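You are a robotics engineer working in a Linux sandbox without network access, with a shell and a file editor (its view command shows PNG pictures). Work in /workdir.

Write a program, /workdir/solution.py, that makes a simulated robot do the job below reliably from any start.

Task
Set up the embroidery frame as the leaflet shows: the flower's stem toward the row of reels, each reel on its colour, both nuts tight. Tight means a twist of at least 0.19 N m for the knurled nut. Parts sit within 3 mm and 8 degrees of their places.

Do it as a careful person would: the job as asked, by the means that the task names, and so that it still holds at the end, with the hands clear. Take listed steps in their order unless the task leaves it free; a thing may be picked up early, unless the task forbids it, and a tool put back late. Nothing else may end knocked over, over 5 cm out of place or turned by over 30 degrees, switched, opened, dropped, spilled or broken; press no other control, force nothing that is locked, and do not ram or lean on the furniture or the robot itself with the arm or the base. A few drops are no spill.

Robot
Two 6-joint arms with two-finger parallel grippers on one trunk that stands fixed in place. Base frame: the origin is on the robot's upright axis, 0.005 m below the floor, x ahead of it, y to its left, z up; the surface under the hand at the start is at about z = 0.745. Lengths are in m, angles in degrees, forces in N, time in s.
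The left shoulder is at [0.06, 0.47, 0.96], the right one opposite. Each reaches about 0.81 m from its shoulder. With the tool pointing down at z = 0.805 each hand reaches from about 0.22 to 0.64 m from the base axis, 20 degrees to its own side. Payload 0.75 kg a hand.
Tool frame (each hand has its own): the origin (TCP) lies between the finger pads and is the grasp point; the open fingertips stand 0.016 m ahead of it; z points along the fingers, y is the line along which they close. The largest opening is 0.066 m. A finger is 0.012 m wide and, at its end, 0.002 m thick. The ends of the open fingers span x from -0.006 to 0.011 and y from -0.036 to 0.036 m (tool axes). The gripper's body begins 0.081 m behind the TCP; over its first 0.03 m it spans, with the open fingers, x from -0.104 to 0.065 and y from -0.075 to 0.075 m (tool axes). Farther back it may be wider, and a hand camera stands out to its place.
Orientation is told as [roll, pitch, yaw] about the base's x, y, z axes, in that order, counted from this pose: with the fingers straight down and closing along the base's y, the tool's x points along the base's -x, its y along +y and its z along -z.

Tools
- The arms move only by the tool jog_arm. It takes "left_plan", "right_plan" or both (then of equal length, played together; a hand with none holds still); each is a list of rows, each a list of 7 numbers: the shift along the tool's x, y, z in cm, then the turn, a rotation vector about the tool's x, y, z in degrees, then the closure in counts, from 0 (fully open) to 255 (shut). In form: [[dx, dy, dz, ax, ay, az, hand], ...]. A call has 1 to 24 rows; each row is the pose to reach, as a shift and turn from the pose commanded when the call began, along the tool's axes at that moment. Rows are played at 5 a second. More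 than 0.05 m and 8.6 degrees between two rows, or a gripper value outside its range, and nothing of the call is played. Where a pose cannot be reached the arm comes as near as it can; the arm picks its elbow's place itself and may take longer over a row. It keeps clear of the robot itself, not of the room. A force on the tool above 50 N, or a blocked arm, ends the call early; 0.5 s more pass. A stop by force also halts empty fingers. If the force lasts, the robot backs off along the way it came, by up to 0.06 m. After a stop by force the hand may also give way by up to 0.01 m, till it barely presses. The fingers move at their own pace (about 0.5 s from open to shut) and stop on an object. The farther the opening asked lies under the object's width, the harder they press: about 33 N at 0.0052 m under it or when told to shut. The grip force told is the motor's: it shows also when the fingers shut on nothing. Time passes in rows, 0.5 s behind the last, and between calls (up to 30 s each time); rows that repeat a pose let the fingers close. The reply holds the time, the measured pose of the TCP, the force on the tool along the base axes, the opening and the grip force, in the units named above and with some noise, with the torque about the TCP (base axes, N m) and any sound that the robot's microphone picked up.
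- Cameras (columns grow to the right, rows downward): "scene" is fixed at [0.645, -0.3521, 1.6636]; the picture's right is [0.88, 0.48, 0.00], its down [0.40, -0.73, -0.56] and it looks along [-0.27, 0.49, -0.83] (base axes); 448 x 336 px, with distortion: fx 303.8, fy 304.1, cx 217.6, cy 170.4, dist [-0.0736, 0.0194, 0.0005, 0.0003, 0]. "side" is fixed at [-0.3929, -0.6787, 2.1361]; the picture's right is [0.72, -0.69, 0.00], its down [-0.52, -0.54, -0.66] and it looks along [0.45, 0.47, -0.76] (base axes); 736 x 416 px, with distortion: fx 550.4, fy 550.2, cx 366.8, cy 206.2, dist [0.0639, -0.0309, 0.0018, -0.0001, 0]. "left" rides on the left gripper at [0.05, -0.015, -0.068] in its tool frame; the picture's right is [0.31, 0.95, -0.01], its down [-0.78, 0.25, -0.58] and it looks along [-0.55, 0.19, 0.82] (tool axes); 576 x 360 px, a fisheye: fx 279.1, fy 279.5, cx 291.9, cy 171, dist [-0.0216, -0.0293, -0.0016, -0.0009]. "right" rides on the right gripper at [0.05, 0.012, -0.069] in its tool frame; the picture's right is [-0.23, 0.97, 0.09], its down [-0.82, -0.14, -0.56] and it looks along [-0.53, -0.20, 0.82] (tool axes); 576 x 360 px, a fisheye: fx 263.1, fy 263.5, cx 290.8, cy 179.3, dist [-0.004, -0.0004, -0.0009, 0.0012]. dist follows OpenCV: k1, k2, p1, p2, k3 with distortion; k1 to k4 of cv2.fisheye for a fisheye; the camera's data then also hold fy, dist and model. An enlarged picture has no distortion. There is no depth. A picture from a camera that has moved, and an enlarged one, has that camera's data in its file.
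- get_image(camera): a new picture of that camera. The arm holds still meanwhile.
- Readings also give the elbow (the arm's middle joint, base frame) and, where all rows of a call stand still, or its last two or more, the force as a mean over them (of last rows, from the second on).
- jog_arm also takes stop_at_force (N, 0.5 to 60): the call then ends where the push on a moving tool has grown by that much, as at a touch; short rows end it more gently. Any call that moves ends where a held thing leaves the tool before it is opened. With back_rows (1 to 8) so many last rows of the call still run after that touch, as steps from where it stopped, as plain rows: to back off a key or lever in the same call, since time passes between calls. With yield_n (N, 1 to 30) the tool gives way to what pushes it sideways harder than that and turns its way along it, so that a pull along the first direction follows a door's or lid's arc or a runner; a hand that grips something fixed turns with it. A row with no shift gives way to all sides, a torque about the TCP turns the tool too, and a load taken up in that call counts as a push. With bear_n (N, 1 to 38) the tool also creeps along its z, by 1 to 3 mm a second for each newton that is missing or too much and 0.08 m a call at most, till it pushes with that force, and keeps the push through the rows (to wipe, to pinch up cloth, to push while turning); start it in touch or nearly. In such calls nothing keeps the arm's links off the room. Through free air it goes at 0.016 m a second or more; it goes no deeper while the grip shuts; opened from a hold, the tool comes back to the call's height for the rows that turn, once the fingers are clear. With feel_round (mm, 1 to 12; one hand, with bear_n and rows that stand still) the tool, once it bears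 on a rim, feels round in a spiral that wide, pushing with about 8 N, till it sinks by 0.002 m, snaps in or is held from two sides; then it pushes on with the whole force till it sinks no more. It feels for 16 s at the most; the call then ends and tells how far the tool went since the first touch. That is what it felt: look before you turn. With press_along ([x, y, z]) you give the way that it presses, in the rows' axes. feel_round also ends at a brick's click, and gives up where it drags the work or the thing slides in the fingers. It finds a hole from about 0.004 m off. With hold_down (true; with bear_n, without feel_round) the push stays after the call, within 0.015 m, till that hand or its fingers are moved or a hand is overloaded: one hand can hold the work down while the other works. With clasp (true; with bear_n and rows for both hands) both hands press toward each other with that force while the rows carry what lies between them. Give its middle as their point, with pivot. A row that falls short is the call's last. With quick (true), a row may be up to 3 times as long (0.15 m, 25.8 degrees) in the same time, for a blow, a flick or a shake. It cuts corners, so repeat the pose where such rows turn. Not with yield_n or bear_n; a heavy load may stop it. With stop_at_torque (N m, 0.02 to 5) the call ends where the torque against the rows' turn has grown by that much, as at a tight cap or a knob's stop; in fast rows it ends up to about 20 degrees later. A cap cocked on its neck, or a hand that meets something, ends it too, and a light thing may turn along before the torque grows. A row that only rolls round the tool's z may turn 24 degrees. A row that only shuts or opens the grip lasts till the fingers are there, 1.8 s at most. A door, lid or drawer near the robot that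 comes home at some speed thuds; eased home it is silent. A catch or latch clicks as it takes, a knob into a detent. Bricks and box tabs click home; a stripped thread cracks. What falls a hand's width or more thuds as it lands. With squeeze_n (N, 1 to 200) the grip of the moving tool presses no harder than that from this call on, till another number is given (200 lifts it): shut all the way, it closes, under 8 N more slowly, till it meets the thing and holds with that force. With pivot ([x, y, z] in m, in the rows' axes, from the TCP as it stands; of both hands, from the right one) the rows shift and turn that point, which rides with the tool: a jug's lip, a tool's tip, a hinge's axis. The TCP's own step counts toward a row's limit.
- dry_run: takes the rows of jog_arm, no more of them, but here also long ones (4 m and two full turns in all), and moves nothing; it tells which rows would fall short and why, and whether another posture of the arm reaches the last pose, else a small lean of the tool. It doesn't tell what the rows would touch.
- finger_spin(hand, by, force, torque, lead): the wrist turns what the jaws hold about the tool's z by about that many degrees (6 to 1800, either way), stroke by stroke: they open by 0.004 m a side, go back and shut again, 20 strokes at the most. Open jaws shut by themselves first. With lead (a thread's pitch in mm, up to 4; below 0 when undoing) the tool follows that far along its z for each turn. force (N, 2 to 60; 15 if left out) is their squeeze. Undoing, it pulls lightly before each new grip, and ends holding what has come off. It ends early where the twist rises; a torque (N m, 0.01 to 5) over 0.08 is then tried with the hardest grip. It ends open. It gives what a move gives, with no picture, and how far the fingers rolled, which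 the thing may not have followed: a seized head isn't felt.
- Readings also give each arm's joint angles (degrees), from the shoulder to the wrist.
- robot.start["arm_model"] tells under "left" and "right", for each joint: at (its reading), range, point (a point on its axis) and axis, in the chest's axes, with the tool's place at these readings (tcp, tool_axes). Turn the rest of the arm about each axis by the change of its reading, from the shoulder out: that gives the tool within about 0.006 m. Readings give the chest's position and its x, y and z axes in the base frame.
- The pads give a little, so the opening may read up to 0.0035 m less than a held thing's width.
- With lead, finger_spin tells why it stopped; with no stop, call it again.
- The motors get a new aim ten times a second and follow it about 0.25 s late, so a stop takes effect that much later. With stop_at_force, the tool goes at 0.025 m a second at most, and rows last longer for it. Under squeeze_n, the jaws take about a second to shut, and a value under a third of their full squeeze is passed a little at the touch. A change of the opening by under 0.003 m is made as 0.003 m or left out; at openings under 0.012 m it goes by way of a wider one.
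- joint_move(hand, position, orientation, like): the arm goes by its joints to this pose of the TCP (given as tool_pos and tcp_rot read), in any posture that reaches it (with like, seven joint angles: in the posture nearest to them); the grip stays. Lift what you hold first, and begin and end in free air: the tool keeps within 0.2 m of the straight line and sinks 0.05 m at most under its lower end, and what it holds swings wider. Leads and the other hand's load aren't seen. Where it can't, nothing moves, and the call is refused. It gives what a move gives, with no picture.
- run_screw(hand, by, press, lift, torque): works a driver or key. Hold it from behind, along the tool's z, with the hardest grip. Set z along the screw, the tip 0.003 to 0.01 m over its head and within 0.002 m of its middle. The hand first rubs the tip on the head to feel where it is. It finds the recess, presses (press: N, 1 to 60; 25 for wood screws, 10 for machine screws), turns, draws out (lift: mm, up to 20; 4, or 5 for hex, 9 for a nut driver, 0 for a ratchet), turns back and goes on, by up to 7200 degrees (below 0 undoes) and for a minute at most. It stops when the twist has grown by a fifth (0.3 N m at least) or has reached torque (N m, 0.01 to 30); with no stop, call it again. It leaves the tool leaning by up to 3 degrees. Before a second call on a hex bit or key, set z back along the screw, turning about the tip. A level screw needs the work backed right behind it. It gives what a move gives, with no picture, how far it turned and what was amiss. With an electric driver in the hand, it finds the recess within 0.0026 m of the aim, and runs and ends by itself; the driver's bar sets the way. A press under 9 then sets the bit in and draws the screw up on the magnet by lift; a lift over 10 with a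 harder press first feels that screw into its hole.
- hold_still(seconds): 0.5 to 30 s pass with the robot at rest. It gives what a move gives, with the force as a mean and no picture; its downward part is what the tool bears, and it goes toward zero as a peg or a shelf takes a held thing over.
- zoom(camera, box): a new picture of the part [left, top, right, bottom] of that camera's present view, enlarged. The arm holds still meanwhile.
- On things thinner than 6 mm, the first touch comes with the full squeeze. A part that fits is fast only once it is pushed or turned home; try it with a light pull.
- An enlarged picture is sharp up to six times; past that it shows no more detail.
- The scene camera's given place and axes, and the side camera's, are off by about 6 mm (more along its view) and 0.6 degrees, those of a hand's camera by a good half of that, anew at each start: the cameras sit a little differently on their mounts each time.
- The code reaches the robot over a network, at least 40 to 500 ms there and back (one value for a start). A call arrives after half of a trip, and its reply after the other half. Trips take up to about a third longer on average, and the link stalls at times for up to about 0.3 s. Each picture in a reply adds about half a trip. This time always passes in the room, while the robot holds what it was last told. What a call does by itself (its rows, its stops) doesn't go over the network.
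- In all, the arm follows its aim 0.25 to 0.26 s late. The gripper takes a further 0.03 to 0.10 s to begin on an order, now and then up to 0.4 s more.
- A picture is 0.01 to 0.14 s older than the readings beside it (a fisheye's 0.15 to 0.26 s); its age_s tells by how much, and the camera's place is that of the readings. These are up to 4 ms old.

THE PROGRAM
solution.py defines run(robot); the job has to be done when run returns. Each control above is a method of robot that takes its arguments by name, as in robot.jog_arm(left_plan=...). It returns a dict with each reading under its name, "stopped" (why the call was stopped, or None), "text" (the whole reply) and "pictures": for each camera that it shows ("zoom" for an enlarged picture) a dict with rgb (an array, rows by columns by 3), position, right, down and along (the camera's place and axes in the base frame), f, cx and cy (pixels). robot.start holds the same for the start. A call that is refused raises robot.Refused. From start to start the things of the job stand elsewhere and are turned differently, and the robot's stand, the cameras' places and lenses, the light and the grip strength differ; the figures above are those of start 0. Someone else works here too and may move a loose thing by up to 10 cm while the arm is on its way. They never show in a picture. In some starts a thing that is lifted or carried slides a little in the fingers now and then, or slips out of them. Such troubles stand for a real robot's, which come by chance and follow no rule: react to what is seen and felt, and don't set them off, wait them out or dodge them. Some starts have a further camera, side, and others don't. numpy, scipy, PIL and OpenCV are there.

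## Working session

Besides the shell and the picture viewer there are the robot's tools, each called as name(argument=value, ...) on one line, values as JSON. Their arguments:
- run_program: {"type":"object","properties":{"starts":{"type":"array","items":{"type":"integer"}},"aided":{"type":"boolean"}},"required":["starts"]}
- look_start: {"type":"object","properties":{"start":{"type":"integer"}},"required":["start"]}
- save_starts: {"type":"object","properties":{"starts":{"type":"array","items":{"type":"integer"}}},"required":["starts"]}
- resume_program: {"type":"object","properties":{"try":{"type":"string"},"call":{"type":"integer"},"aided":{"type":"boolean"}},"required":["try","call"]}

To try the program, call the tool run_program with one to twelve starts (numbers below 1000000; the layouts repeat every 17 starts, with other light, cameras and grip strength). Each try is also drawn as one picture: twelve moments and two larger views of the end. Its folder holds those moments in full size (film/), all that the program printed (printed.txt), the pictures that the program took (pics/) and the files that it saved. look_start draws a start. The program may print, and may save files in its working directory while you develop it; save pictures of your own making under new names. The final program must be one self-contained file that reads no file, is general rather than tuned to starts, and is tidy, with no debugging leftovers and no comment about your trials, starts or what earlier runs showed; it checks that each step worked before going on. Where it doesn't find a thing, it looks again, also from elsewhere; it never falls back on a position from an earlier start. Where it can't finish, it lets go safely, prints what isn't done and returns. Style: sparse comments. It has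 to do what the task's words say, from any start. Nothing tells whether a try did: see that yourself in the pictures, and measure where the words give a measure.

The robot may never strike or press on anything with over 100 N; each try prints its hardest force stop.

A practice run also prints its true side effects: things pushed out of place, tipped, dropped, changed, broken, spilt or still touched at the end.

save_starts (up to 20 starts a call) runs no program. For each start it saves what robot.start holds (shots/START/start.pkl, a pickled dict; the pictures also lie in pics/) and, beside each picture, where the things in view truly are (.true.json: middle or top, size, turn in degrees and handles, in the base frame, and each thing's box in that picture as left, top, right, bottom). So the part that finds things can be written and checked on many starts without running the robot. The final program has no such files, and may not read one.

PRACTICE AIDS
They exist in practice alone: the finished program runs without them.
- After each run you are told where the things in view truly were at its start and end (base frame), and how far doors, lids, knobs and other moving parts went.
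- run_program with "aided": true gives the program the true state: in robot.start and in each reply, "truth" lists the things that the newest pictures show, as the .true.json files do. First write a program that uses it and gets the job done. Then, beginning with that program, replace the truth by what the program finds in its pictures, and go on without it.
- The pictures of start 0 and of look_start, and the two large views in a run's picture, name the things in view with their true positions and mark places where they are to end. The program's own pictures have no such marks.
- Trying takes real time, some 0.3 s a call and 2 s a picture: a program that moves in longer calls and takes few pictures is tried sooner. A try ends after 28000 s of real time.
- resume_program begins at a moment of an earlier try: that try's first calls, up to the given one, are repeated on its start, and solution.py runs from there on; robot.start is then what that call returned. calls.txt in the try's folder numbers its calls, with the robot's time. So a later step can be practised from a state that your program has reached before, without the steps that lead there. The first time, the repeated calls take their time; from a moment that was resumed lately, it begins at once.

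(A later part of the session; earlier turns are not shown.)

```bash
cd /workdir && cat src/d_track.py src/e_world.py
```

```text
# ---------------------------------------------------------------- edges

OPPONENT = np.array([[.45, .45, .45], [1., -1., 0], [.55, .55, -1.1]], np.float32)


def cast(placed, rays):
    """Depth, colour and index of the body that each camera ray meets first."""
    depth = np.full(len(rays), np.inf)
    colour = np.tile(np.array(MAT, float), (len(rays), 1))
    owner = np.full(len(rays), -1)
    for i, (solids, T, scale) in enumerate(placed):
        eye, d = inverse(T)[:3, 3] / scale, rays @ T[:3, :3]
        for solid in solids:
            to = solid.middle - eye
            near = np.flatnonzero(to @ to - (d @ to) ** 2 < solid.reach ** 2)
            if len(near):
                t, on_top = solid.hit(eye, d[near])
                first = t * scale < depth[near]
                k = near[first]
                depth[k], colour[k], owner[k] = t[first] * scale, solid.colours[on_top[first].astype(int)], i
    return depth, colour, owner


def outline(shot, solids, T, scale):
    eye = inverse(T)[:3, 3] / scale
    pieces = [piece for s in solids for piece in s.edges(eye, 5 * norm(s.middle - eye) / shot.focal[0])]
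    return np.vstack([p for p, _ in pieces]), np.vstack([t for _, t in pieces])


class Edges:
    """The points of the models' edges that a picture should show, with the step of colour at each."""

    def __init__(self, shot, placed, wanted):
        columns = []
        for i in wanted:
            solids, T, scale = placed[i]
            points, tangents = outline(shot, *placed[i])
            P = apply(T, points * scale)
            k = np.flatnonzero(shot.shows(P))
            columns.append((np.full(len(k), i), points[k], P[k], tangents[k] @ T[:3, :3].T))
        owner, points, P, tangents = (np.concatenate(c) for c in zip(*columns))
        pixels = shot.project(P)
        normals = unit(shot.project(P + tangents * 1e-4) - pixels) @ np.array([[0, 1.], [-1., 0]])
        steps = np.array([-.6, .6, -1.8, 1.8])[:, None, None]
        depth, colour, _ = cast(placed, shot.rays((pixels + steps * normals).reshape(-1, 2)))
        shiny, stark = ((colour == kind).all(1).reshape(4, -1)[:2].any(0) for kind in (CHROME, BLACK))
        depth, colour = depth.reshape(4, -1), colour.reshape(4, -1, 3) @ OPPONENT.T
        step, wide_step = colour[1] - colour[0], colour[3] - colour[2]
        in_front = depth[:2].min(0) > norm(P) * (1 - 3 / shot.focal[0]) - .006
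        keep = in_front & (norm(step) > 18) & ((step * wide_step).sum(1) > 0)
        self.owner, self.points, self.shiny, self.stark = owner[keep], points[keep], shiny[keep], stark[keep]
        self.pixels, self.normals, self.range = pixels[keep], normals[keep], norm(P)[keep]
        before, after = (colour[:2, keep] + colour[2:, keep]) / 2
        # Either side of an edge may lie in shadow, but a finger's outline is always stark.
        self.steps = np.array([after - before, .45 * after - before, after - .45 * before])

    def search(self, shot, reach):
        """Offsets along the normals of the three best matching edges within reach, and their strengths."""
        width = int(np.max(reach)) + 2
        offsets = np.arange(-width, width + 1.)
        line = self.pixels[:, None] + offsets[:, None] * self.normals[:, None]
        along = self.normals[:, None, ::-1] * [1.5, -1.5]
        profile = sum(shot.sample(line + k * along) for k in (-1, 0, 1)) / 3 @ OPPONENT.T
        slope = (profile[:, 2:] - profile[:, :-2]) / 2
        # Beside a mirror, any step will do.
        score = np.array([*np.einsum('nkc,hnc->hnk', slope, unit(self.steps)), norm(slope) * self.shiny[:, None]])
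        left, mid, right = score[..., :-2], score[..., 1:-1], score[..., 2:]
        contrast = np.maximum([*norm(self.steps), 45 * self.shiny], 18)[..., None]
        peak = (mid > left) & (mid >= right) & (mid > 1.2 + .02 * contrast) & (mid > .5 * norm(slope[:, 1:-1]))
        peak &= np.abs(offsets[2:-2]) <= np.reshape(reach, (-1, 1))
        peak[1:] &= mid[1:] > .85 * norm(slope[:, 1:-1])
        peak[1:3] &= ~self.stark[:, None]
        strength = peak * np.minimum(mid / (.16 * contrast), 1 + .01 * mid / contrast)
        strength *= np.reshape([1, .8, .8, .6], (4, 1, 1))
        place = offsets[2:-2] + .5 * (left - right) / np.minimum(left - 2 * mid + right, -1e-6)
        place, strength = np.take_along_axis(place, strength.argmax(0)[None], 0)[0], strength.max(0)
        best = np.argsort(-strength, 1)[:, :3]
        strength = np.take_along_axis(strength, best, 1)
        return np.where(strength > 0, np.take_along_axis(place, best, 1), 1e3), strength


# ---------------------------------------------------------------- the estimate of the scene

AREA, CELL = np.array([[.1, -.75], [.95, .8]]), .01
CELLS = lattice(*AREA, CELL)


def spread(across, up, tilt, turn):
    """Standard deviations of a pose, from mm and degrees."""
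    return np.array([across * MM, across * MM, up * MM, tilt * DEG, tilt * DEG, turn * DEG])


def adjoint(T):
    A = np.zeros((6, 6))
    A[:3, :3] = A[3:, 3:] = T[:3, :3]
    A[:3, 3:] = np.cross(T[:3, 3], T[:3, :3].T).T
    return A


def gravity(hand, q):
    """Approximate torque of the arm's own weight on each joint."""
    points, axes, T = chain(hand, q)
    masses = ((.8, .3 * points[1] + .7 * points[2], 2), (.75, .38 * points[2] + .62 * points[3], 3),
              (1., points[3] + T[:3, 2] * .09, 6))
    lever = sum(mass * 9.8 * (centre - np.array(points)) * (np.arange(6) < joints)[:, None]
                for mass, centre, joints in masses)
    axes = np.array(axes)
    return lever[:, 0] * axes[:, 1] - lever[:, 1] * axes[:, 0]


def matched(scores):
    return [item for item, (share, count) in scores.items() if share > .38 and count >= 8]


class Body:
    """A part. Its parent is None (the table), the name of a hand, or the base."""

    def __init__(self, kind, slot):
        self.kind, self.slot, self.solids = kind, slot, SHAPES[kind]
        self.parent, self.local, self.missed, self.mirages = None, None, False, []

    @property
    def known(self):
        return self.local is not None

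    def looks(self, T):
        return FALLEN.get(self.kind, self.solids) if quarters(T) else self.solids


class World:
    WOBBLE = spread(.35, .35, .08, .08)

    def __init__(self):
        self.x, self.P, self.random = np.zeros(0), np.zeros((0, 0)), np.random.default_rng(0)
        self.common = self._allot([.06, .012])
        self.cameras = {name: self._allot(spread(5, 10, .6, .6)) for name in ('scene', 'side')}
        self.cameras.update({hand: self._allot(spread(2.5, 5, .4, .4)) for hand in HANDS})
        self.stand = {hand: self._allot(spread(5, 3, .15, .05)) for hand in HANDS}
        self.offset = {hand: self._allot(np.array([1.5, 1, 1, 2.5, 2.5, 2.5]) * DEG) for hand in HANDS}
        self.flex = {hand: self._allot(np.array([0, .04, .08, .5, .5, 0]) * DEG) for hand in HANDS}
        self.wobble = {hand: self._allot(self.WOBBLE) for hand in HANDS}
        self.pads = {(hand, side): self._allot(spread(.35, .4, .3, .3)) for hand in HANDS for side in FINGERS}
        self.first_doubt = self.P.copy()
        kinds = ['base', 'leaflet', 'cradle', 'ring', 'hoop', 'cushion', *FLOSS, 'post', 'post', 'nut', 'nut']
        self.bodies = [Body(kind, self._allot(np.zeros(6))) for kind in kinds]
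        self.base = self.bodies[0]
        self.read, self.joints, self.width, self.mount, self.gain = {}, {}, {}, {}, {}
        self.pegs, self.anchored, self.mat = (), set(), np.zeros(CELLS.shape[:2], bool)

    @contextlib.contextmanager
    def trial(self):
        """Undoes the changes made within it, unless the function that it gives is called."""
        x, P, kept = self.x.copy(), self.P.copy(), []
        places = [(body.parent, body.local, body.missed) for body in self.bodies]
        yield lambda: kept.append(True) or True
        if not kept:
            self.x, self.P = x, P
            for body, place in zip(self.bodies, places):
                body.parent, body.local, body.missed = place

    def _allot(self, sigmas):
        slot = slice(len(self.x), len(self.x) + len(sigmas))
        self.x, self.P = np.pad(self.x, (0, len(sigmas))), np.pad(self.P, (0, len(sigmas)))
        self.loosen(slot, sigmas)
        return slot

    def loosen(self, slot, sigmas, frame=None):
        root = np.diag(sigmas) if frame is None else adjoint(frame) * sigmas
        self.P[slot, slot] += root @ root.T

    def forget(self, slot, sigmas, kept=0.):
        self.x[slot] *= kept
        self.P[slot] *= kept
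        self.P[:, slot] *= kept
        self.loosen(slot, np.multiply(sigmas, np.sqrt(1 - kept * kept)))

    @property
    def scale(self):
        return 1 + self.x[0]

    @property
    def table(self):
        return .743 + self.x[1]

    def size(self, body):
        return 1. if body.kind == 'leaflet' else self.scale

    def all(self, kind):
        return [body for body in self.bodies if body.kind == kind]

    def moved(self, hand, read, joints, width):
        if hand in self.read:
            self.forget(self.wobble[hand], self.WOBBLE, .95 * np.exp(-norm(joints - self.joints[hand]) / .5))
        self.read[hand], self.joints[hand], self.width[hand] = read, joints, width

    def footing(self, hand):
        return pose(SHOULDER[hand]) @ twist(self.x[self.stand[hand]]) @ pose(-SHOULDER[hand])

    def bend(self, hand, q):
        """By how much the joints' true angles exceed their readings."""
        return self.x[self.offset[hand]] + self.x[self.flex[hand]] * gravity(hand, q)

    def tool_at(self, hand, q):
        return self.footing(hand) @ forward(hand, q + self.bend(hand, q))

    def _linked(self, T, J, local, slot):
        T = T @ local @ twist(self.x[slot])
        J = J.copy()
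        J[:, slot] = adjoint(T)
        return T, J

    def _frame(self, item):
        """The pose of the table (None), a hand or a body, and its derivative by the state."""
        if isinstance(item, Body):
            local = item.local
            if isinstance(item.parent, Body):
                local = pose(local[:3, 3] * self.scale, local[:3, :3])
            T, J = self._frame(item.parent)
            if isinstance(item.parent, Body):
                J[:3, 0] += T[:3, :3] @ item.local[:3, 3]
            return self._linked(T, J, local, item.slot)
        J = np.zeros((6, len(self.x)))
        if item is None:
            J[2, 1] = 1
            return pose(UP * self.table), J
        q = self.joints[item]
        points, axes, _ = chain(item, q)
        J[:, self.offset[item]] = np.c_[np.cross(points, axes), axes].T
        J[:, self.flex[item]] = J[:, self.offset[item]] * gravity(item, q)
        J[:, self.stand[item]] = adjoint(pose(SHOULDER[item]))
        return self._linked(self.tool_at(item, q), J, inverse(forward(item, q)) @ self.read[item], self.wobble[item])

    def pose(self, item):
        return self._frame(item)[0]

    def _eye(self, shot):
        slot = self.cameras[shot.camera]
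        if shot.camera in HANDS:
            return self._linked(*self._frame(shot.camera), self.mount[shot.camera], slot)
        return self._linked(np.eye(4), np.zeros((6, len(self.x))), shot.told, slot)

    def eye(self, shot):
        return self._eye(shot)[0]

    def put(self, body, parent, T, sigmas):
        local = inverse(self.pose(parent)) @ T
        if isinstance(parent, Body):
            local[:3, 3] /= self.scale
        body.parent, body.local, body.missed = parent, local, False
        self.forget(body.slot, np.zeros(6))
        self.jolt(body, sigmas)

    def jolt(self, body, sigmas):
        """Allows for a body having moved, along the table's axes."""
        self.loosen(body.slot, sigmas, pose(R=self.pose(body)[:3, :3].T))

    def unlearn(self):
        """Doubts all that was learnt, except for what is on the base."""
        count = len(self.first_doubt)
        self.P[:count] = self.P[:, :count] = 0
        self.P[:count, :count] = self.first_doubt
        for slot in self.pads.values():
            self.x[slot] = 0
        self.anchored, self.base.missed = set(), True
        for body in self.bodies[1:]:
            body.mirages = []
            if body.parent is not self.base:
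                body.parent = body.local = None

    def doubt(self, a, b, point):
        """The largest standard deviation of a's level position against b, at a point."""
        J = self._frame(a)[1] - self._frame(b)[1]
        J = (J[:3] + np.cross(J[3:].T, point).T)[:2]
        return np.sqrt(np.linalg.eigvalsh(J @ self.P @ J.T)[-1])

    def scene(self, shot):
        """The things that a picture may show, their models in its frame, and their derivatives."""
        eye, J_eye = self._eye(shot)
        frames = [(body, self._frame(body)) for body in self.bodies if body.known]
        frames = [(body, body.looks(T), self.size(body), (T, J)) for body, (T, J) in frames]
        for hand in HANDS:
            T, J = self._frame(hand)
            frames += [(hand, solids, 1., self._linked(T, J, pose([0, side * self.width[hand] / 2, 0]),
                                                       self.pads[hand, side])) for side, solids in FINGERS.items()]
            frames += [(None, solids, 1., (link, J)) for solids, link in self.links(hand, T, hand != shot.camera)]
        frames.append((None, PLATFORM, 1., (np.eye(4), J_eye)))
        back = inverse(eye)
        A = adjoint(back)
        return ([item for item, *_ in frames], [(solids, back @ T, scale) for _, solids, scale, (T, _) in frames],
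                [A @ (J - J_eye) for *_, (_, J) in frames])

    def in_sight(self, shot, body):
        """The share of a body that a camera can see."""
        items, placed, _ = self.scene(shot)
        _, T, scale = placed[items.index(body)]
        P = apply(T, np.vstack([solid.skin(.01) for solid in body.solids]) * scale * .97)
        return np.mean(shot.shows(P, 10) & (cast(placed, unit(P))[2] == items.index(body)))

    def links(self, hand, tool, with_hand=True):
        q = self.joints[hand]
        points = chain(hand, q)[0]
        return [(LINKS[0], pose(points[1], rot_z(q[0]) @ rot_y(q[1]))),
                (LINKS[1], pose(points[2], rot_z(q[0]) @ rot_y(q[1] + q[2])))] + [(LINKS[2], tool)] * with_hand

    def _rows(self, shot, edges, items, placed, jacobians):
        H = np.zeros((len(edges.owner), len(self.x)))
        for i in set(edges.owner):
            k = edges.owner == i
            _, T, scale = placed[i]
            P = apply(T, edges.points[k] * scale)
            shifts = (shot.project(P[:, None] + np.eye(3) * 1e-5) - edges.pixels[k][:, None]) / 1e-5
            g = np.einsum('nij,nj->ni', shifts, edges.normals[k])
            H[k] = np.c_[g, np.cross(P, g)] @ jacobians[i]
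            if isinstance(items[i], Body) and items[i].kind != 'leaflet':
                H[k, 0] += (g * (P - T[:3, 3])).sum(1) / scale
        return H

    def shifted(self, shot, shift):
        """The state in which a camera sees the scene as if that were moved by shift."""
        x, eye, slot = self.x.copy(), self.eye(shot), self.cameras[shot.camera]
        T = twist(x[slot]) @ inverse(shift @ eye) @ eye
        x[slot] = np.r_[T[:3, 3], rotvec(T[:3, :3])]
        return x

    def fit(self, shot, chosen, limit=45, start=None):
        """Moves the state to fit the chosen things' edges; tells (share matched, points) for each.

        Edges are sought up to limit pixels from where they are in the starting state.
        """
        prior, shrink = self.x, 1.
        self.x = prior if start is None else start
        while True:
            items, placed, jacobians = self.scene(shot)
            edges = Edges(shot, placed, [i for i, item in enumerate(items) if item in chosen])
            if len(edges.owner) < 6:
                self.x = prior
                return {}
            H = self._rows(shot, edges, items, placed, jacobians)
            grain = np.hypot(.7, .15 * MM * shot.focal[0] / edges.range)
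            slack = np.minimum(3 * np.sqrt(np.maximum((H @ self.P * H).sum(1), 0)), limit) * shrink
            offsets, strength = edges.search(shot, 3.5 * grain + slack)
            offsets = offsets + (H @ (self.x - prior))[:, None]
            crowd = 1 + np.bincount(edges.owner)[edges.owner] / 40
            rows = np.arange(len(H))
            for part in (.5, .35, .25, .15, .1):
                sigma = np.maximum(grain, part * slack)
                miss = (offsets - (H @ (self.x - prior))[:, None]) / sigma[:, None]
                weights = strength / (1 + miss ** 2) ** 2
                best = weights.argmax(1)
                match = weights[rows, best]
                weighted = H.T * (match / sigma ** 2 / crowd)
                A = np.eye(len(prior)) + self.P @ (weighted @ H)
                self.x = prior + np.linalg.solve(A, self.P @ (weighted @ offsets[rows, best]))
            if shrink < 1 and (slack < 4 * grain).all():
                break
            shrink *= .5
        self.P = np.linalg.solve(A, self.P)
        self.P = (self.P + self.P.T) / 2
        match = match / np.clip(strength[rows, best] + edges.stark, .5, 1)
        lit = shot.sample(edges.pixels[None]).mean(-1)[0] > 48
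        owner = np.where((match > .3) | lit | edges.stark, np.take([items.index(i) for i in items], edges.owner), -1)
        scores = {}
        for i in set(owner) - {-1}:
            k = owner == i
            share = match[k].mean()
            if isinstance(items[i], Body):
                # The few edges that tell how a round thing is turned have to match as well.
                telling = np.abs(H[k, items[i].slot.stop - 1]) * edges.range[k] / shot.focal[0] > .006
                share = min(share, match[k][telling].mean() + .15) if telling.sum() > 11 else share
            scores[items[i]] = share, k.sum()
        return scores

    def settle(self, shot, chosen, tries, enough=1., limit=45):
        """The best of several fits, begun as far apart as the state is in doubt."""
        x, P, results = self.x, self.P, []
        root = np.linalg.cholesky(P + np.eye(len(x)) * 1e-12)
        for k in range(tries):
            self.x, self.P = x, P
            start = (max(results)[3] if k > 5 and k % 2 else x) + root @ self.random.normal(size=len(x))
            scores = self.fit(shot, chosen, min(limit, 14), start) if k else self.fit(shot, chosen, limit)
            shares, counts = np.reshape(list(scores.values()), (-1, 2)).T
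            results.append(((shares - .25) @ counts, -k, scores, self.x, self.P))
            if shares @ counts >= enough * counts.sum():
                break
        _, _, scores, self.x, self.P = max(results)
        return scores

    def observe(self, shot):
        """Takes in a picture, leaving out the things that it does not show where they should be."""
        chosen = [body for body in self.bodies if body.known and body.kind != 'leaflet']
        chosen += [shot.camera] if shot.camera in HANDS else []
        x, P = self.x, self.P
        scores = self.settle(shot, chosen, 5, .58)
        good = matched(scores)
        if len(good) < len(scores):
            start, self.x, self.P = self.x, x, P
            if good:
                scores.update(self.fit(shot, good, 5, start))
        return scores
```

```bash
cd /workdir && cat src/f_find.py src/g_arm.py
```

```text
# ---------------------------------------------------------------- finding things

# For each kind: the height of the face that is sought, the grid (mm), the turns tried (degrees), its telling colour.
SIGNS = {
    'base': (23, 7, range(0, 180, 6), WOOD),
    'leaflet': (4, 7, range(-135, -44, 3), WHITE),
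    'cradle': (11, 4, range(0, 180, 9), WOOD),
    'ring': (10, 4, range(0, 180, 9), DARK),
    'hoop': (6, 4, range(0, 360, 20), PETAL),
    'cushion': (24, 3, [0], RED),
    'post': (50, 2, [0], DARK),
    'nut': (15, 2, [0], CHROME),
    **{name: (38, 2, [0], SHAPES[name][1].colours[0]) for name in FLOSS},
}


def signs(kind, tips):
    if not tips or kind not in FALLEN:
        return SIGNS[kind]
    height, turns = (1.4 * RADIUS[kind], range(0, 360, 20)) if tips == 1 else (HEIGHT[kind], [0])
    return height, SIGNS[kind][1], turns, FALLEN[kind][0].colours[0]


def tones(rgb):
    return np.log(np.asarray(rgb, np.float32) + 25) @ np.array([[1, 0, 0], [-1, -1, 1], [0, 1, 0]], np.float32)


def likeness(rgb, colour):
    """How well pixels have a colour, from 0 to 1. Small things come out paler than they are."""
    miss, hue = tones(rgb) - tones(colour), (tones(colour) - tones(MAT)) * [1, 1, 0]
    miss = miss - np.clip(miss @ hue / (hue @ hue + 1e-6), -.35, 0)[..., None] * hue
    return 1 / (1 + (norm(miss / ([.05, .07, .3] + .12 * np.abs(hue))) / 2.2) ** 4)


@functools.lru_cache(None)
def template(kind, tips, turn):
    """A thing's colours from above with a margin of mat, and the weight of each."""
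    height, step = signs(kind, tips)[:2]
    solids, T = (FALLEN if tips else SHAPES)[kind], pose(-UP * 50, rot_z(turn * DEG)) @ tipped(kind, tips, 1.)
    half = step * (int(max(norm(apply(T, s.middle)[:2]) + s.reach for s in solids) / MM / step) + 3)
    points = lattice([-half] * 2, [half + 1] * 2, step) * MM
    depth, colour, owner = (a.reshape(*points.shape[:2], -1)
                            for a in cast([(solids, T, 1.)], unit(level(points, -50).reshape(-1, 3))))
    face = np.abs(50 - depth[..., 0] - height * MM) < .035
    margin = cv2.dilate(face.astype(np.uint8), cv2.getStructuringElement(cv2.MORPH_ELLIPSE, (7, 7)))
    weight = np.float32(face | (margin > 0) & (owner[..., 0] < 0))
    return cv2.GaussianBlur(colour, (0, 0), .7), weight / weight.sum()


def concordance(rgb, colours, weight):
    """How well the contrasts about each point of a picture agree with a template's, up to 1."""
    picture, pattern = (tones(c) * np.float32([2, 1.3, 1]) for c in (rgb, colours))
    pattern -= (pattern * weight[..., None]).sum((0, 1))
    common = sum(cv2.filter2D(picture[..., c], -1, pattern[..., c] * weight) for c in range(3))
    variance = cv2.filter2D((picture ** 2).sum(-1), -1, weight) - (cv2.filter2D(picture, -1, weight) ** 2).sum(-1)
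    return 2 * common / (variance + (pattern ** 2 * weight[..., None]).sum())


class Sight:
    """A picture with its colours balanced on the mat, set against the estimate."""

    def __init__(self, world, shot):
        self.world, self.shot = world, shot
        pixels = lattice([0, 0], shot.size + 3, 4)
        rays, eye = shot.rays(pixels), world.eye(shot)
        self.items, placed, _ = world.scene(shot)
        depth, self.expected, self.owner = (a.reshape(*rays.shape[:2], *a.shape[1:])
                                            for a in cast(placed, rays.reshape(-1, 3)))
        self.rays = rays @ eye[:3, :3].T
        depth = np.minimum(depth, (world.table - eye[2, 3]) / np.minimum(self.rays[..., 2], -1e-6))
        self.ground = eye[:3, 3] + self.rays * depth[..., None]
        self.rgb = shot.sample(pixels) * shot.shows(rays)[..., None]
        middle = (np.abs(self.ground[..., :2] - [.5, .05]) < [.27, .5]).all(-1)
        rgb = self.rgb[middle & (self.owner < 0) & (self.rgb[..., 1] > 65)]
        if len(rgb) > 400:
            purple = (.35 * rgb[:, 0] + .65 * rgb[:, 2]) / rgb[:, 1]
            world.gain[shot.camera] = MAT / np.median(rgb[purple > np.quantile(purple, .85) - .03], 0)
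        self.gain = world.gain.get(shot.camera, 1.)

    def colours(self, points, ignored=()):
        """The colours at a grid of points, and where the picture has a clear view of them."""
        P = apply(inverse(self.world.eye(self.shot)), points)
        pixels = self.shot.project(P)
        cell = np.round(np.clip(pixels, 0, self.shot.size - 1) / 4).astype(int)
        blocks = np.array([item not in ignored for item in self.items] + [False])
        return self.shot.sample(pixels) * self.gain, self.shot.shows(P) & ~blocks[self.owner[cell[..., 1], cell[..., 0]]]

    def chart(self):
        """Notes where the mat lies bare."""
        rgb, clear = self.colours(level(CELLS, self.world.table))
        self.world.mat |= clear & (np.maximum(likeness(rgb, MAT), likeness(rgb * 1.4, MAT)) > .75)

    def candidates(self, kind, ignored, tips=0):
        height, step, turns, _ = signs(kind, tips)
        size, table = MM * (1 if kind == 'leaflet' else self.world.scale), self.world.table
        points = lattice(*AREA, step * size)
        rgb, clear = self.colours(level(points, table + height * size), ignored)
        x, y, w, h = cv2.boundingRect(cv2.dilate(clear.astype(np.uint8), np.ones((9, 9))))
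        if not w:
            return
        rgb[~clear] = MAT
        rgb, points = rgb[y:y + h, x:x + w], points[y:y + h, x:x + w]
        scores = np.array([concordance(rgb, *template(kind, tips, turn)) for turn in turns])
        best = scores.max(0)
        peaks = np.argwhere((best == cv2.dilate(best, np.ones((9, 9)))) & (best > .35))
        for i, j in sorted(peaks, key=lambda p: -best[p[0], p[1]])[:3 if len(turns) > 1 else 7]:
            turn = rot_z(turns[scores[:, i, j].argmax()] * DEG)
            yield pose([*points[i, j], table], turn) @ tipped(kind, tips, self.world.scale)

    def agreement(self, body):
        """How well the picture has the body's telling colour, over how many pixels, and its share in view."""
        items, placed, _ = self.world.scene(self.shot)
        i, tips = items.index(body), quarters(self.world.pose(body))
        solids, T, scale = placed[i]
        corners = self.shot.project(apply(T, outline(self.shot, solids, T, scale)[0] * scale))
        low, high = np.clip([corners.min(0), corners.max(0)], -self.shot.size, 2 * self.shot.size)
        step = max((high - low).max() / 45, 1)
        pixels = lattice(low, high + 1, step).reshape(-1, 2)
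        rays = self.shot.rays(pixels)
        _, colour, owner = cast(placed, rays)
        shown = (owner == i) & self.shot.shows(rays)
        telling = shown & (colour == signs(body.kind, tips)[3]).all(1)
        if not telling.any():
            return 0, 0, 0
        rgb = self.shot.sample(pixels[None, telling]) * self.gain
        rivals = FLOSS if body.kind in FLOSS else [body.kind]
        like = {kind: likeness(rgb, signs(kind, tips)[3]).mean() for kind in rivals}
        return (2 * like[body.kind] - sum(like.values()), telling.sum() * step ** 2,
                shown.sum() / (cast([placed[i]], rays)[2] == 0).sum())

    def peg_colours(self, T):
        """The colours under the pegs of a base at this pose, if they show there."""
        points = level(np.array(PEGS)[:, None] + circle(12, 12), BOARD_TOP) * MM * self.world.scale
        rgb, clear = self.colours(apply(T, points), self.world.bodies)
        shares = {name: (likeness(rgb, colour) * clear).mean(1) for name, colour in FLOSS.items()}
        order = max(itertools.permutations(FLOSS), key=lambda o: sum(shares[n][i] for i, n in enumerate(o)))
        return order if np.median([shares[n][i] for i, n in enumerate(order)]) > .5 else None

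    def flower(self, T, body):
        """The hoop's pose, turned to where its bloom is seen."""
        points = lattice([-45, -45], [46, 46], 2)
        rgb, clear = self.colours(apply(T, level(points, 1.5) * MM * self.world.scale), [body])
        x, y = (points * (likeness(rgb, PETAL) * clear * (norm(points) < 45))[..., None]).sum((0, 1))
        return T @ pose(R=rot_z(np.arctan2(-x, y)))

    def confirms(self, body, start=None):
        world, T = self.world, self.world.pose(body)
        slack = (30 if body.kind in ('base', 'leaflet') else 2.5 * SIGNS[body.kind][1]) * MM
        limit = slack * self.shot.focal[0] / norm(T[:3, 3] - world.eye(self.shot)[:3, 3])
        share, count = world.fit(self.shot, [body], limit, start).get(body, (0, 0))
        if share < .5 or count < 14:
            return False
        like, area, in_view = self.agreement(body)
        # Much in a room is as brown as a post.
        return (like > (.42 / share if body.kind == 'post' else .5) and area > 45
                and in_view > (.35 if body is world.base and world.pegs else .55))

    def find(self, body, tips=0):
        """Looks for a body anywhere on the table, tipped by so many quarter turns."""
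        world = self.world
        doubt = spread(40, 0, 0, 10 if len(signs(body.kind, tips)[2]) > 1 else 0)
        for T in self.candidates(body.kind, [body], tips):
            if body.kind == 'leaflet' and abs(T[1, 3] - world.pose(world.base)[1, 3]) > .4:
                continue
            if any(quarters(P) == tips and norm(gap(P, T)[:2]) < .015 for P in body.mirages):
                continue
            with world.trial() as keep:
                world.put(body, None, T, doubt)
                if body.kind == 'hoop':
                    self.confirms(body)
                    world.put(body, None, self.flower(world.pose(body), body), doubt)
                if self.agreement(body)[0] > .25 and self.confirms(body):
                    return keep()
        return False

    def retrieve(self, body, loosen):
        """Looks for a body near where it was, after a function has widened the doubt about it."""
        with self.world.trial() as keep:
            loosen()
            share, count = self.world.settle(self.shot, [body], 20, .75, 60).get(body, (0, 0))
            return count >= 14 and share > (.45 if self.agreement(body)[0] > .3 else .6) and keep()

    def anchor(self):
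        """Finds the base, and with it a camera's error, however large."""
        world, base = self.world, self.world.base
        for T in [*self.candidates('base', world.bodies), *([world.pose(base)] if base.known else [])]:
            for T in (T, T @ pose(R=rot_z(np.pi))):
                if base.known and abs(heading(T @ inverse(world.pose(base)))) > (80 if base.missed else 25) * DEG:
                    continue
                with world.trial() as keep:
                    if not base.known or base.missed:
                        world.put(base, None, T, spread(40, 0, 0, 10))
                    if self.confirms(base, world.shifted(self.shot, T @ inverse(world.pose(base)))):
                        order = world.pegs or self.peg_colours(world.pose(base))
                        if order:
                            world.pegs, base.solids = order, base_solids(order)
                            world.anchored.add(self.shot.camera)
                            return keep()
        return False


# ---------------------------------------------------------------- moving the arms

OPEN = .066


class Trouble(Exception):
    """A step did not work."""


def tool_pose(position, yaw, tilt=0.):
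    """The tool pointing down, tilted toward the direction yaw, in which its camera looks."""
    return pose(position, rot_z(yaw) @ rot_y(-tilt) @ DOWN)


def beside_shoulder(hand, inward, distance, height, tilt=0., look=None):
    side = -np.sign(SHOULDER[hand][1]) * DEG
    place = SHOULDER[hand] + rot_z(side * inward)[0] * [distance, -distance, 0]
    return tool_pose([*place[:2], height], side * (inward if look is None else look), tilt * DEG)


def jacobian(hand, q, point):
    points, axes, _ = chain(hand, q)
    return np.c_[np.cross(axes, point - np.array(points)), axes].T


def gap(A, B):
    """The shift and turn, in base axes, from pose A to pose B."""
    return np.r_[B[:3, 3] - A[:3, 3], rotvec(B[:3, :3] @ A[:3, :3].T)]


def between(A, B, step=.008):
    d = gap(A, B)
    n = int(max(norm(d[:3]) / step, norm(d[3:]) / (3 * DEG))) + 1
    return [pose(A[:3, 3] + d[:3] * k / n, rot(d[3:] * k / n) @ A[:3, :3]) for k in range(1, n + 1)]


def swing(hand, start, end, step=.028):
    length = norm(forward(hand, end)[:3, 3] - forward(hand, start)[:3, 3])
    n = int(1.3 * max(length / step, np.abs(end - start).max() / (6 * DEG))) + 1
    t = np.arange(1, n + 1) / n
    return list(start + np.outer(t - .1 * np.sin(2 * np.pi * t), end - start))


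class Arm:
    """Drives one arm joint by joint, allowing for each joint's sag and friction."""
    SCATTER = np.array([.07, .12, .2, .15, .22, .2]) * DEG
    JUMP = np.array([.07, .06, .26, .13, .22, .13]) * DEG

    def __init__(self, rig, hand):
        self.rig, self.world, self.hand = rig, rig.world, hand
        self.command, self.synchronous, self.bias, self.opening = None, False, np.zeros(6), OPEN

    @property
    def q(self):
        return self.world.joints[self.hand]

    @property
    def tool(self):
        return self.world.pose(self.hand)

    @property
    def width(self):
        return self.world.width[self.hand]

    @property
    def pressure(self):
        return self.rig.last[self.hand + '_contact_force'][2]

    def solve(self, T):
        q = joints_for(self.hand, inverse(self.world.footing(self.hand)) @ T)
        return q - self.world.bend(self.hand, q)

    def _aim(self, q, direction):
        load = gravity(self.hand, q)
        sag = np.array([0, .14, .07, 0, .03, 0]) + load * [0, .15, .062, .65, .35, 0]
        friction = np.array([.17, .55, .4, .13, .23, .2]) + np.abs(load) * [0, .072, 0, 0, 0, 0]
        return q + (direction * friction - sag) * DEG - self.bias

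    def synchronise(self):
        """Gives the arm a known command near where it stands, which has to be in free air."""
        T = forward(self.hand, self._aim(self.q, 0))
        angles = Rotation.from_matrix(T[:3, :3] @ DOWN).as_euler('xyz', degrees=True)
        try:
            self.rig.call('joint_move', hand=self.hand, position=T[:3, 3].tolist(), orientation=angles.tolist())
        except Trouble:
            T = T if self.command is None else self.command
        self.command, self.synchronous = T, True

    def send(self, poses, **options):
        """Plays commanded poses; tells why they were stopped, if they were."""
        rows, last = [], self.command
        for T in poses:
            d = gap(last, T)
            rows += between(last, T, .04) if norm(d[:3]) > .048 or norm(d[3:]) > 8.4 * DEG else [T]
            last = T
        closure = float(np.clip(255 * (1 - self.opening / OPEN), 0, 255))
        for k in range(0, len(rows), 24):
            steps = [inverse(self.command) @ T for T in rows[k:k + 24]]
            plan = [[*(T[:3, 3] * 100).tolist(), *(rotvec(T[:3, :3]) / DEG).tolist(), closure] for T in steps]
            reply = self.rig.call('jog_arm', **{self.hand + '_plan': plan}, **options)
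            self.command = rows[k:k + 24][-1]
            if reply['stopped'] or 'out of reach' in reply['text']:
                self.command, self.synchronous = forward(self.hand, self._aim(self.q, 0)), False
            if reply['stopped']:
                return reply['stopped']
        return None

    def follow(self, path, learn=True, jump=0., **options):
        last, direction, poses = self.q, np.zeros(6), []
        for q in path:
            direction = np.where(np.abs(q - last) > .01 * DEG, np.sign(q - last), direction)
            poses.append(forward(self.hand, self._aim(q, direction) - direction * jump))
            last = q
        before = self.pressure
        stopped = self.send(poses + poses[-1:], **options)
        if stopped and 'torque' not in stopped:
            raise Trouble(f'the {self.hand} arm was {stopped}')
        if self.pressure > max(before, 18 if learn else 28):
            raise Trouble(f'the {self.hand} hand presses on something')
        if learn and self.synchronous and self.pressure < 9:
            miss = (self.q - last) * np.abs(direction)
            self.bias += .15 * miss + .7 * (miss - np.clip(miss, -2.5 * self.SCATTER, 2.5 * self.SCATTER))
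            self.bias = np.clip(self.bias, -4 * DEG, 4 * DEG)
        return stopped

    def along(self, poses, **options):
        return self.follow(np.array([self.solve(T) for T in poses]) + self.q - self.solve(self.tool), **options)

    def line(self, target, step=.008, **options):
        self.along(between(self.tool, target, step), **options)

    def grip(self, opening, **options):
        self.opening = opening
        self.send([self.command] * 2, **options)

    def nudge(self, error, point, weights, fixed=()):
        """Takes out an error of the pose about a point, with as few joints as are worth moving."""
        J, wish = weights @ jacobian(self.hand, self.q, point), weights @ error
        noise = (J ** 2).sum(0) * self.SCATTER ** 2
        best = (np.inf, None)
        free = [j for j in range(6) if j not in fixed]
        for used in itertools.chain.from_iterable(itertools.combinations(free, n + 1) for n in range(len(free))):
            used = list(used)
            step = np.zeros(6)
            damping = np.eye(len(used)) / (5 * DEG) ** 2
            step[used] = np.linalg.solve(J[:, used].T @ J[:, used] + damping, J[:, used].T @ wish)
            step = np.sign(step) * np.maximum(np.abs(step), 1.2 * self.JUMP)
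            cost = norm(wish - J @ step) ** 2 + .3 * noise[used].sum() + norm(step / (5 * DEG)) ** 2
            if cost < best[0]:
                best = cost, step
        self.follow([self.q + best[1]], jump=self.JUMP)


class Rig:
    """The robot, with every reading and picture passed on to the estimate."""

    def __init__(self, robot):
        self.robot, self.world, self.last = robot, World(), {}
        self._note(robot.start)
        self.lenses = {name: Shot(name, data) for name, data in robot.start['pictures'].items()}
        self.fixed = [name for name in ('side', 'scene') if name in self.lenses]
        for hand in HANDS:
            self.lenses[hand] = self.lenses.get(hand) or self.picture(hand)
            self.world.mount[hand] = inverse(self.world.read[hand]) @ self.lenses[hand].told
        self.arms = {hand: Arm(self, hand) for hand in HANDS}

    def _note(self, reply):
        self.last.update(reply)
        for hand, mirror in zip(HANDS, (-1, 1)):
            if hand + '_tool_pos' in reply:
                R = Rotation.from_euler('xyz', reply[hand + '_tcp_rot'], degrees=True).as_matrix() @ DOWN
                read = pose(reply[hand + '_tool_pos'], R)
                q = np.delete(reply[hand + '_joint angles'], 2) * DEG * [mirror, 1, 1, mirror, 1, mirror]
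                # The tool's reading is finer than those of the joints.
                weights = np.repeat([1 / (.05 * MM), 1 / (.03 * DEG)], 3)
                J = weights[:, None] * jacobian(hand, q, read[:3, 3])
                miss = weights * gap(forward(hand, q), read)
                q += np.linalg.solve(J.T @ J + np.eye(6) / (.06 * DEG) ** 2, J.T @ miss)
                self.world.moved(hand, read, q, reply[hand + '_gripper_width'])

    def call(self, name, **arguments):
        try:
            reply = getattr(self.robot, name)(**arguments)
        except self.robot.Refused as refusal:
            raise Trouble(f'{name} was refused ({refusal})') from refusal
        self._note(reply)
        return reply

    def picture(self, camera):
        return Shot(camera, self.call('get_image', camera=camera)['pictures'][camera])

    def close_up(self, camera, point, radius):
        """An enlarged picture of what lies within a radius of a point."""
        lens = self.lenses[camera]
        P = apply(inverse(self.world.eye(lens)), point)
        half = np.clip(radius * lens.focal[0] / norm(P), 30, lens.size[1] / 2)
        middle = np.clip(lens.project(P), half, lens.size - half)
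        corners = np.r_[middle - half, middle + half].astype(int).tolist()
        return Shot(camera, self.call('zoom', camera=camera, box=corners)['pictures']['zoom'])
```

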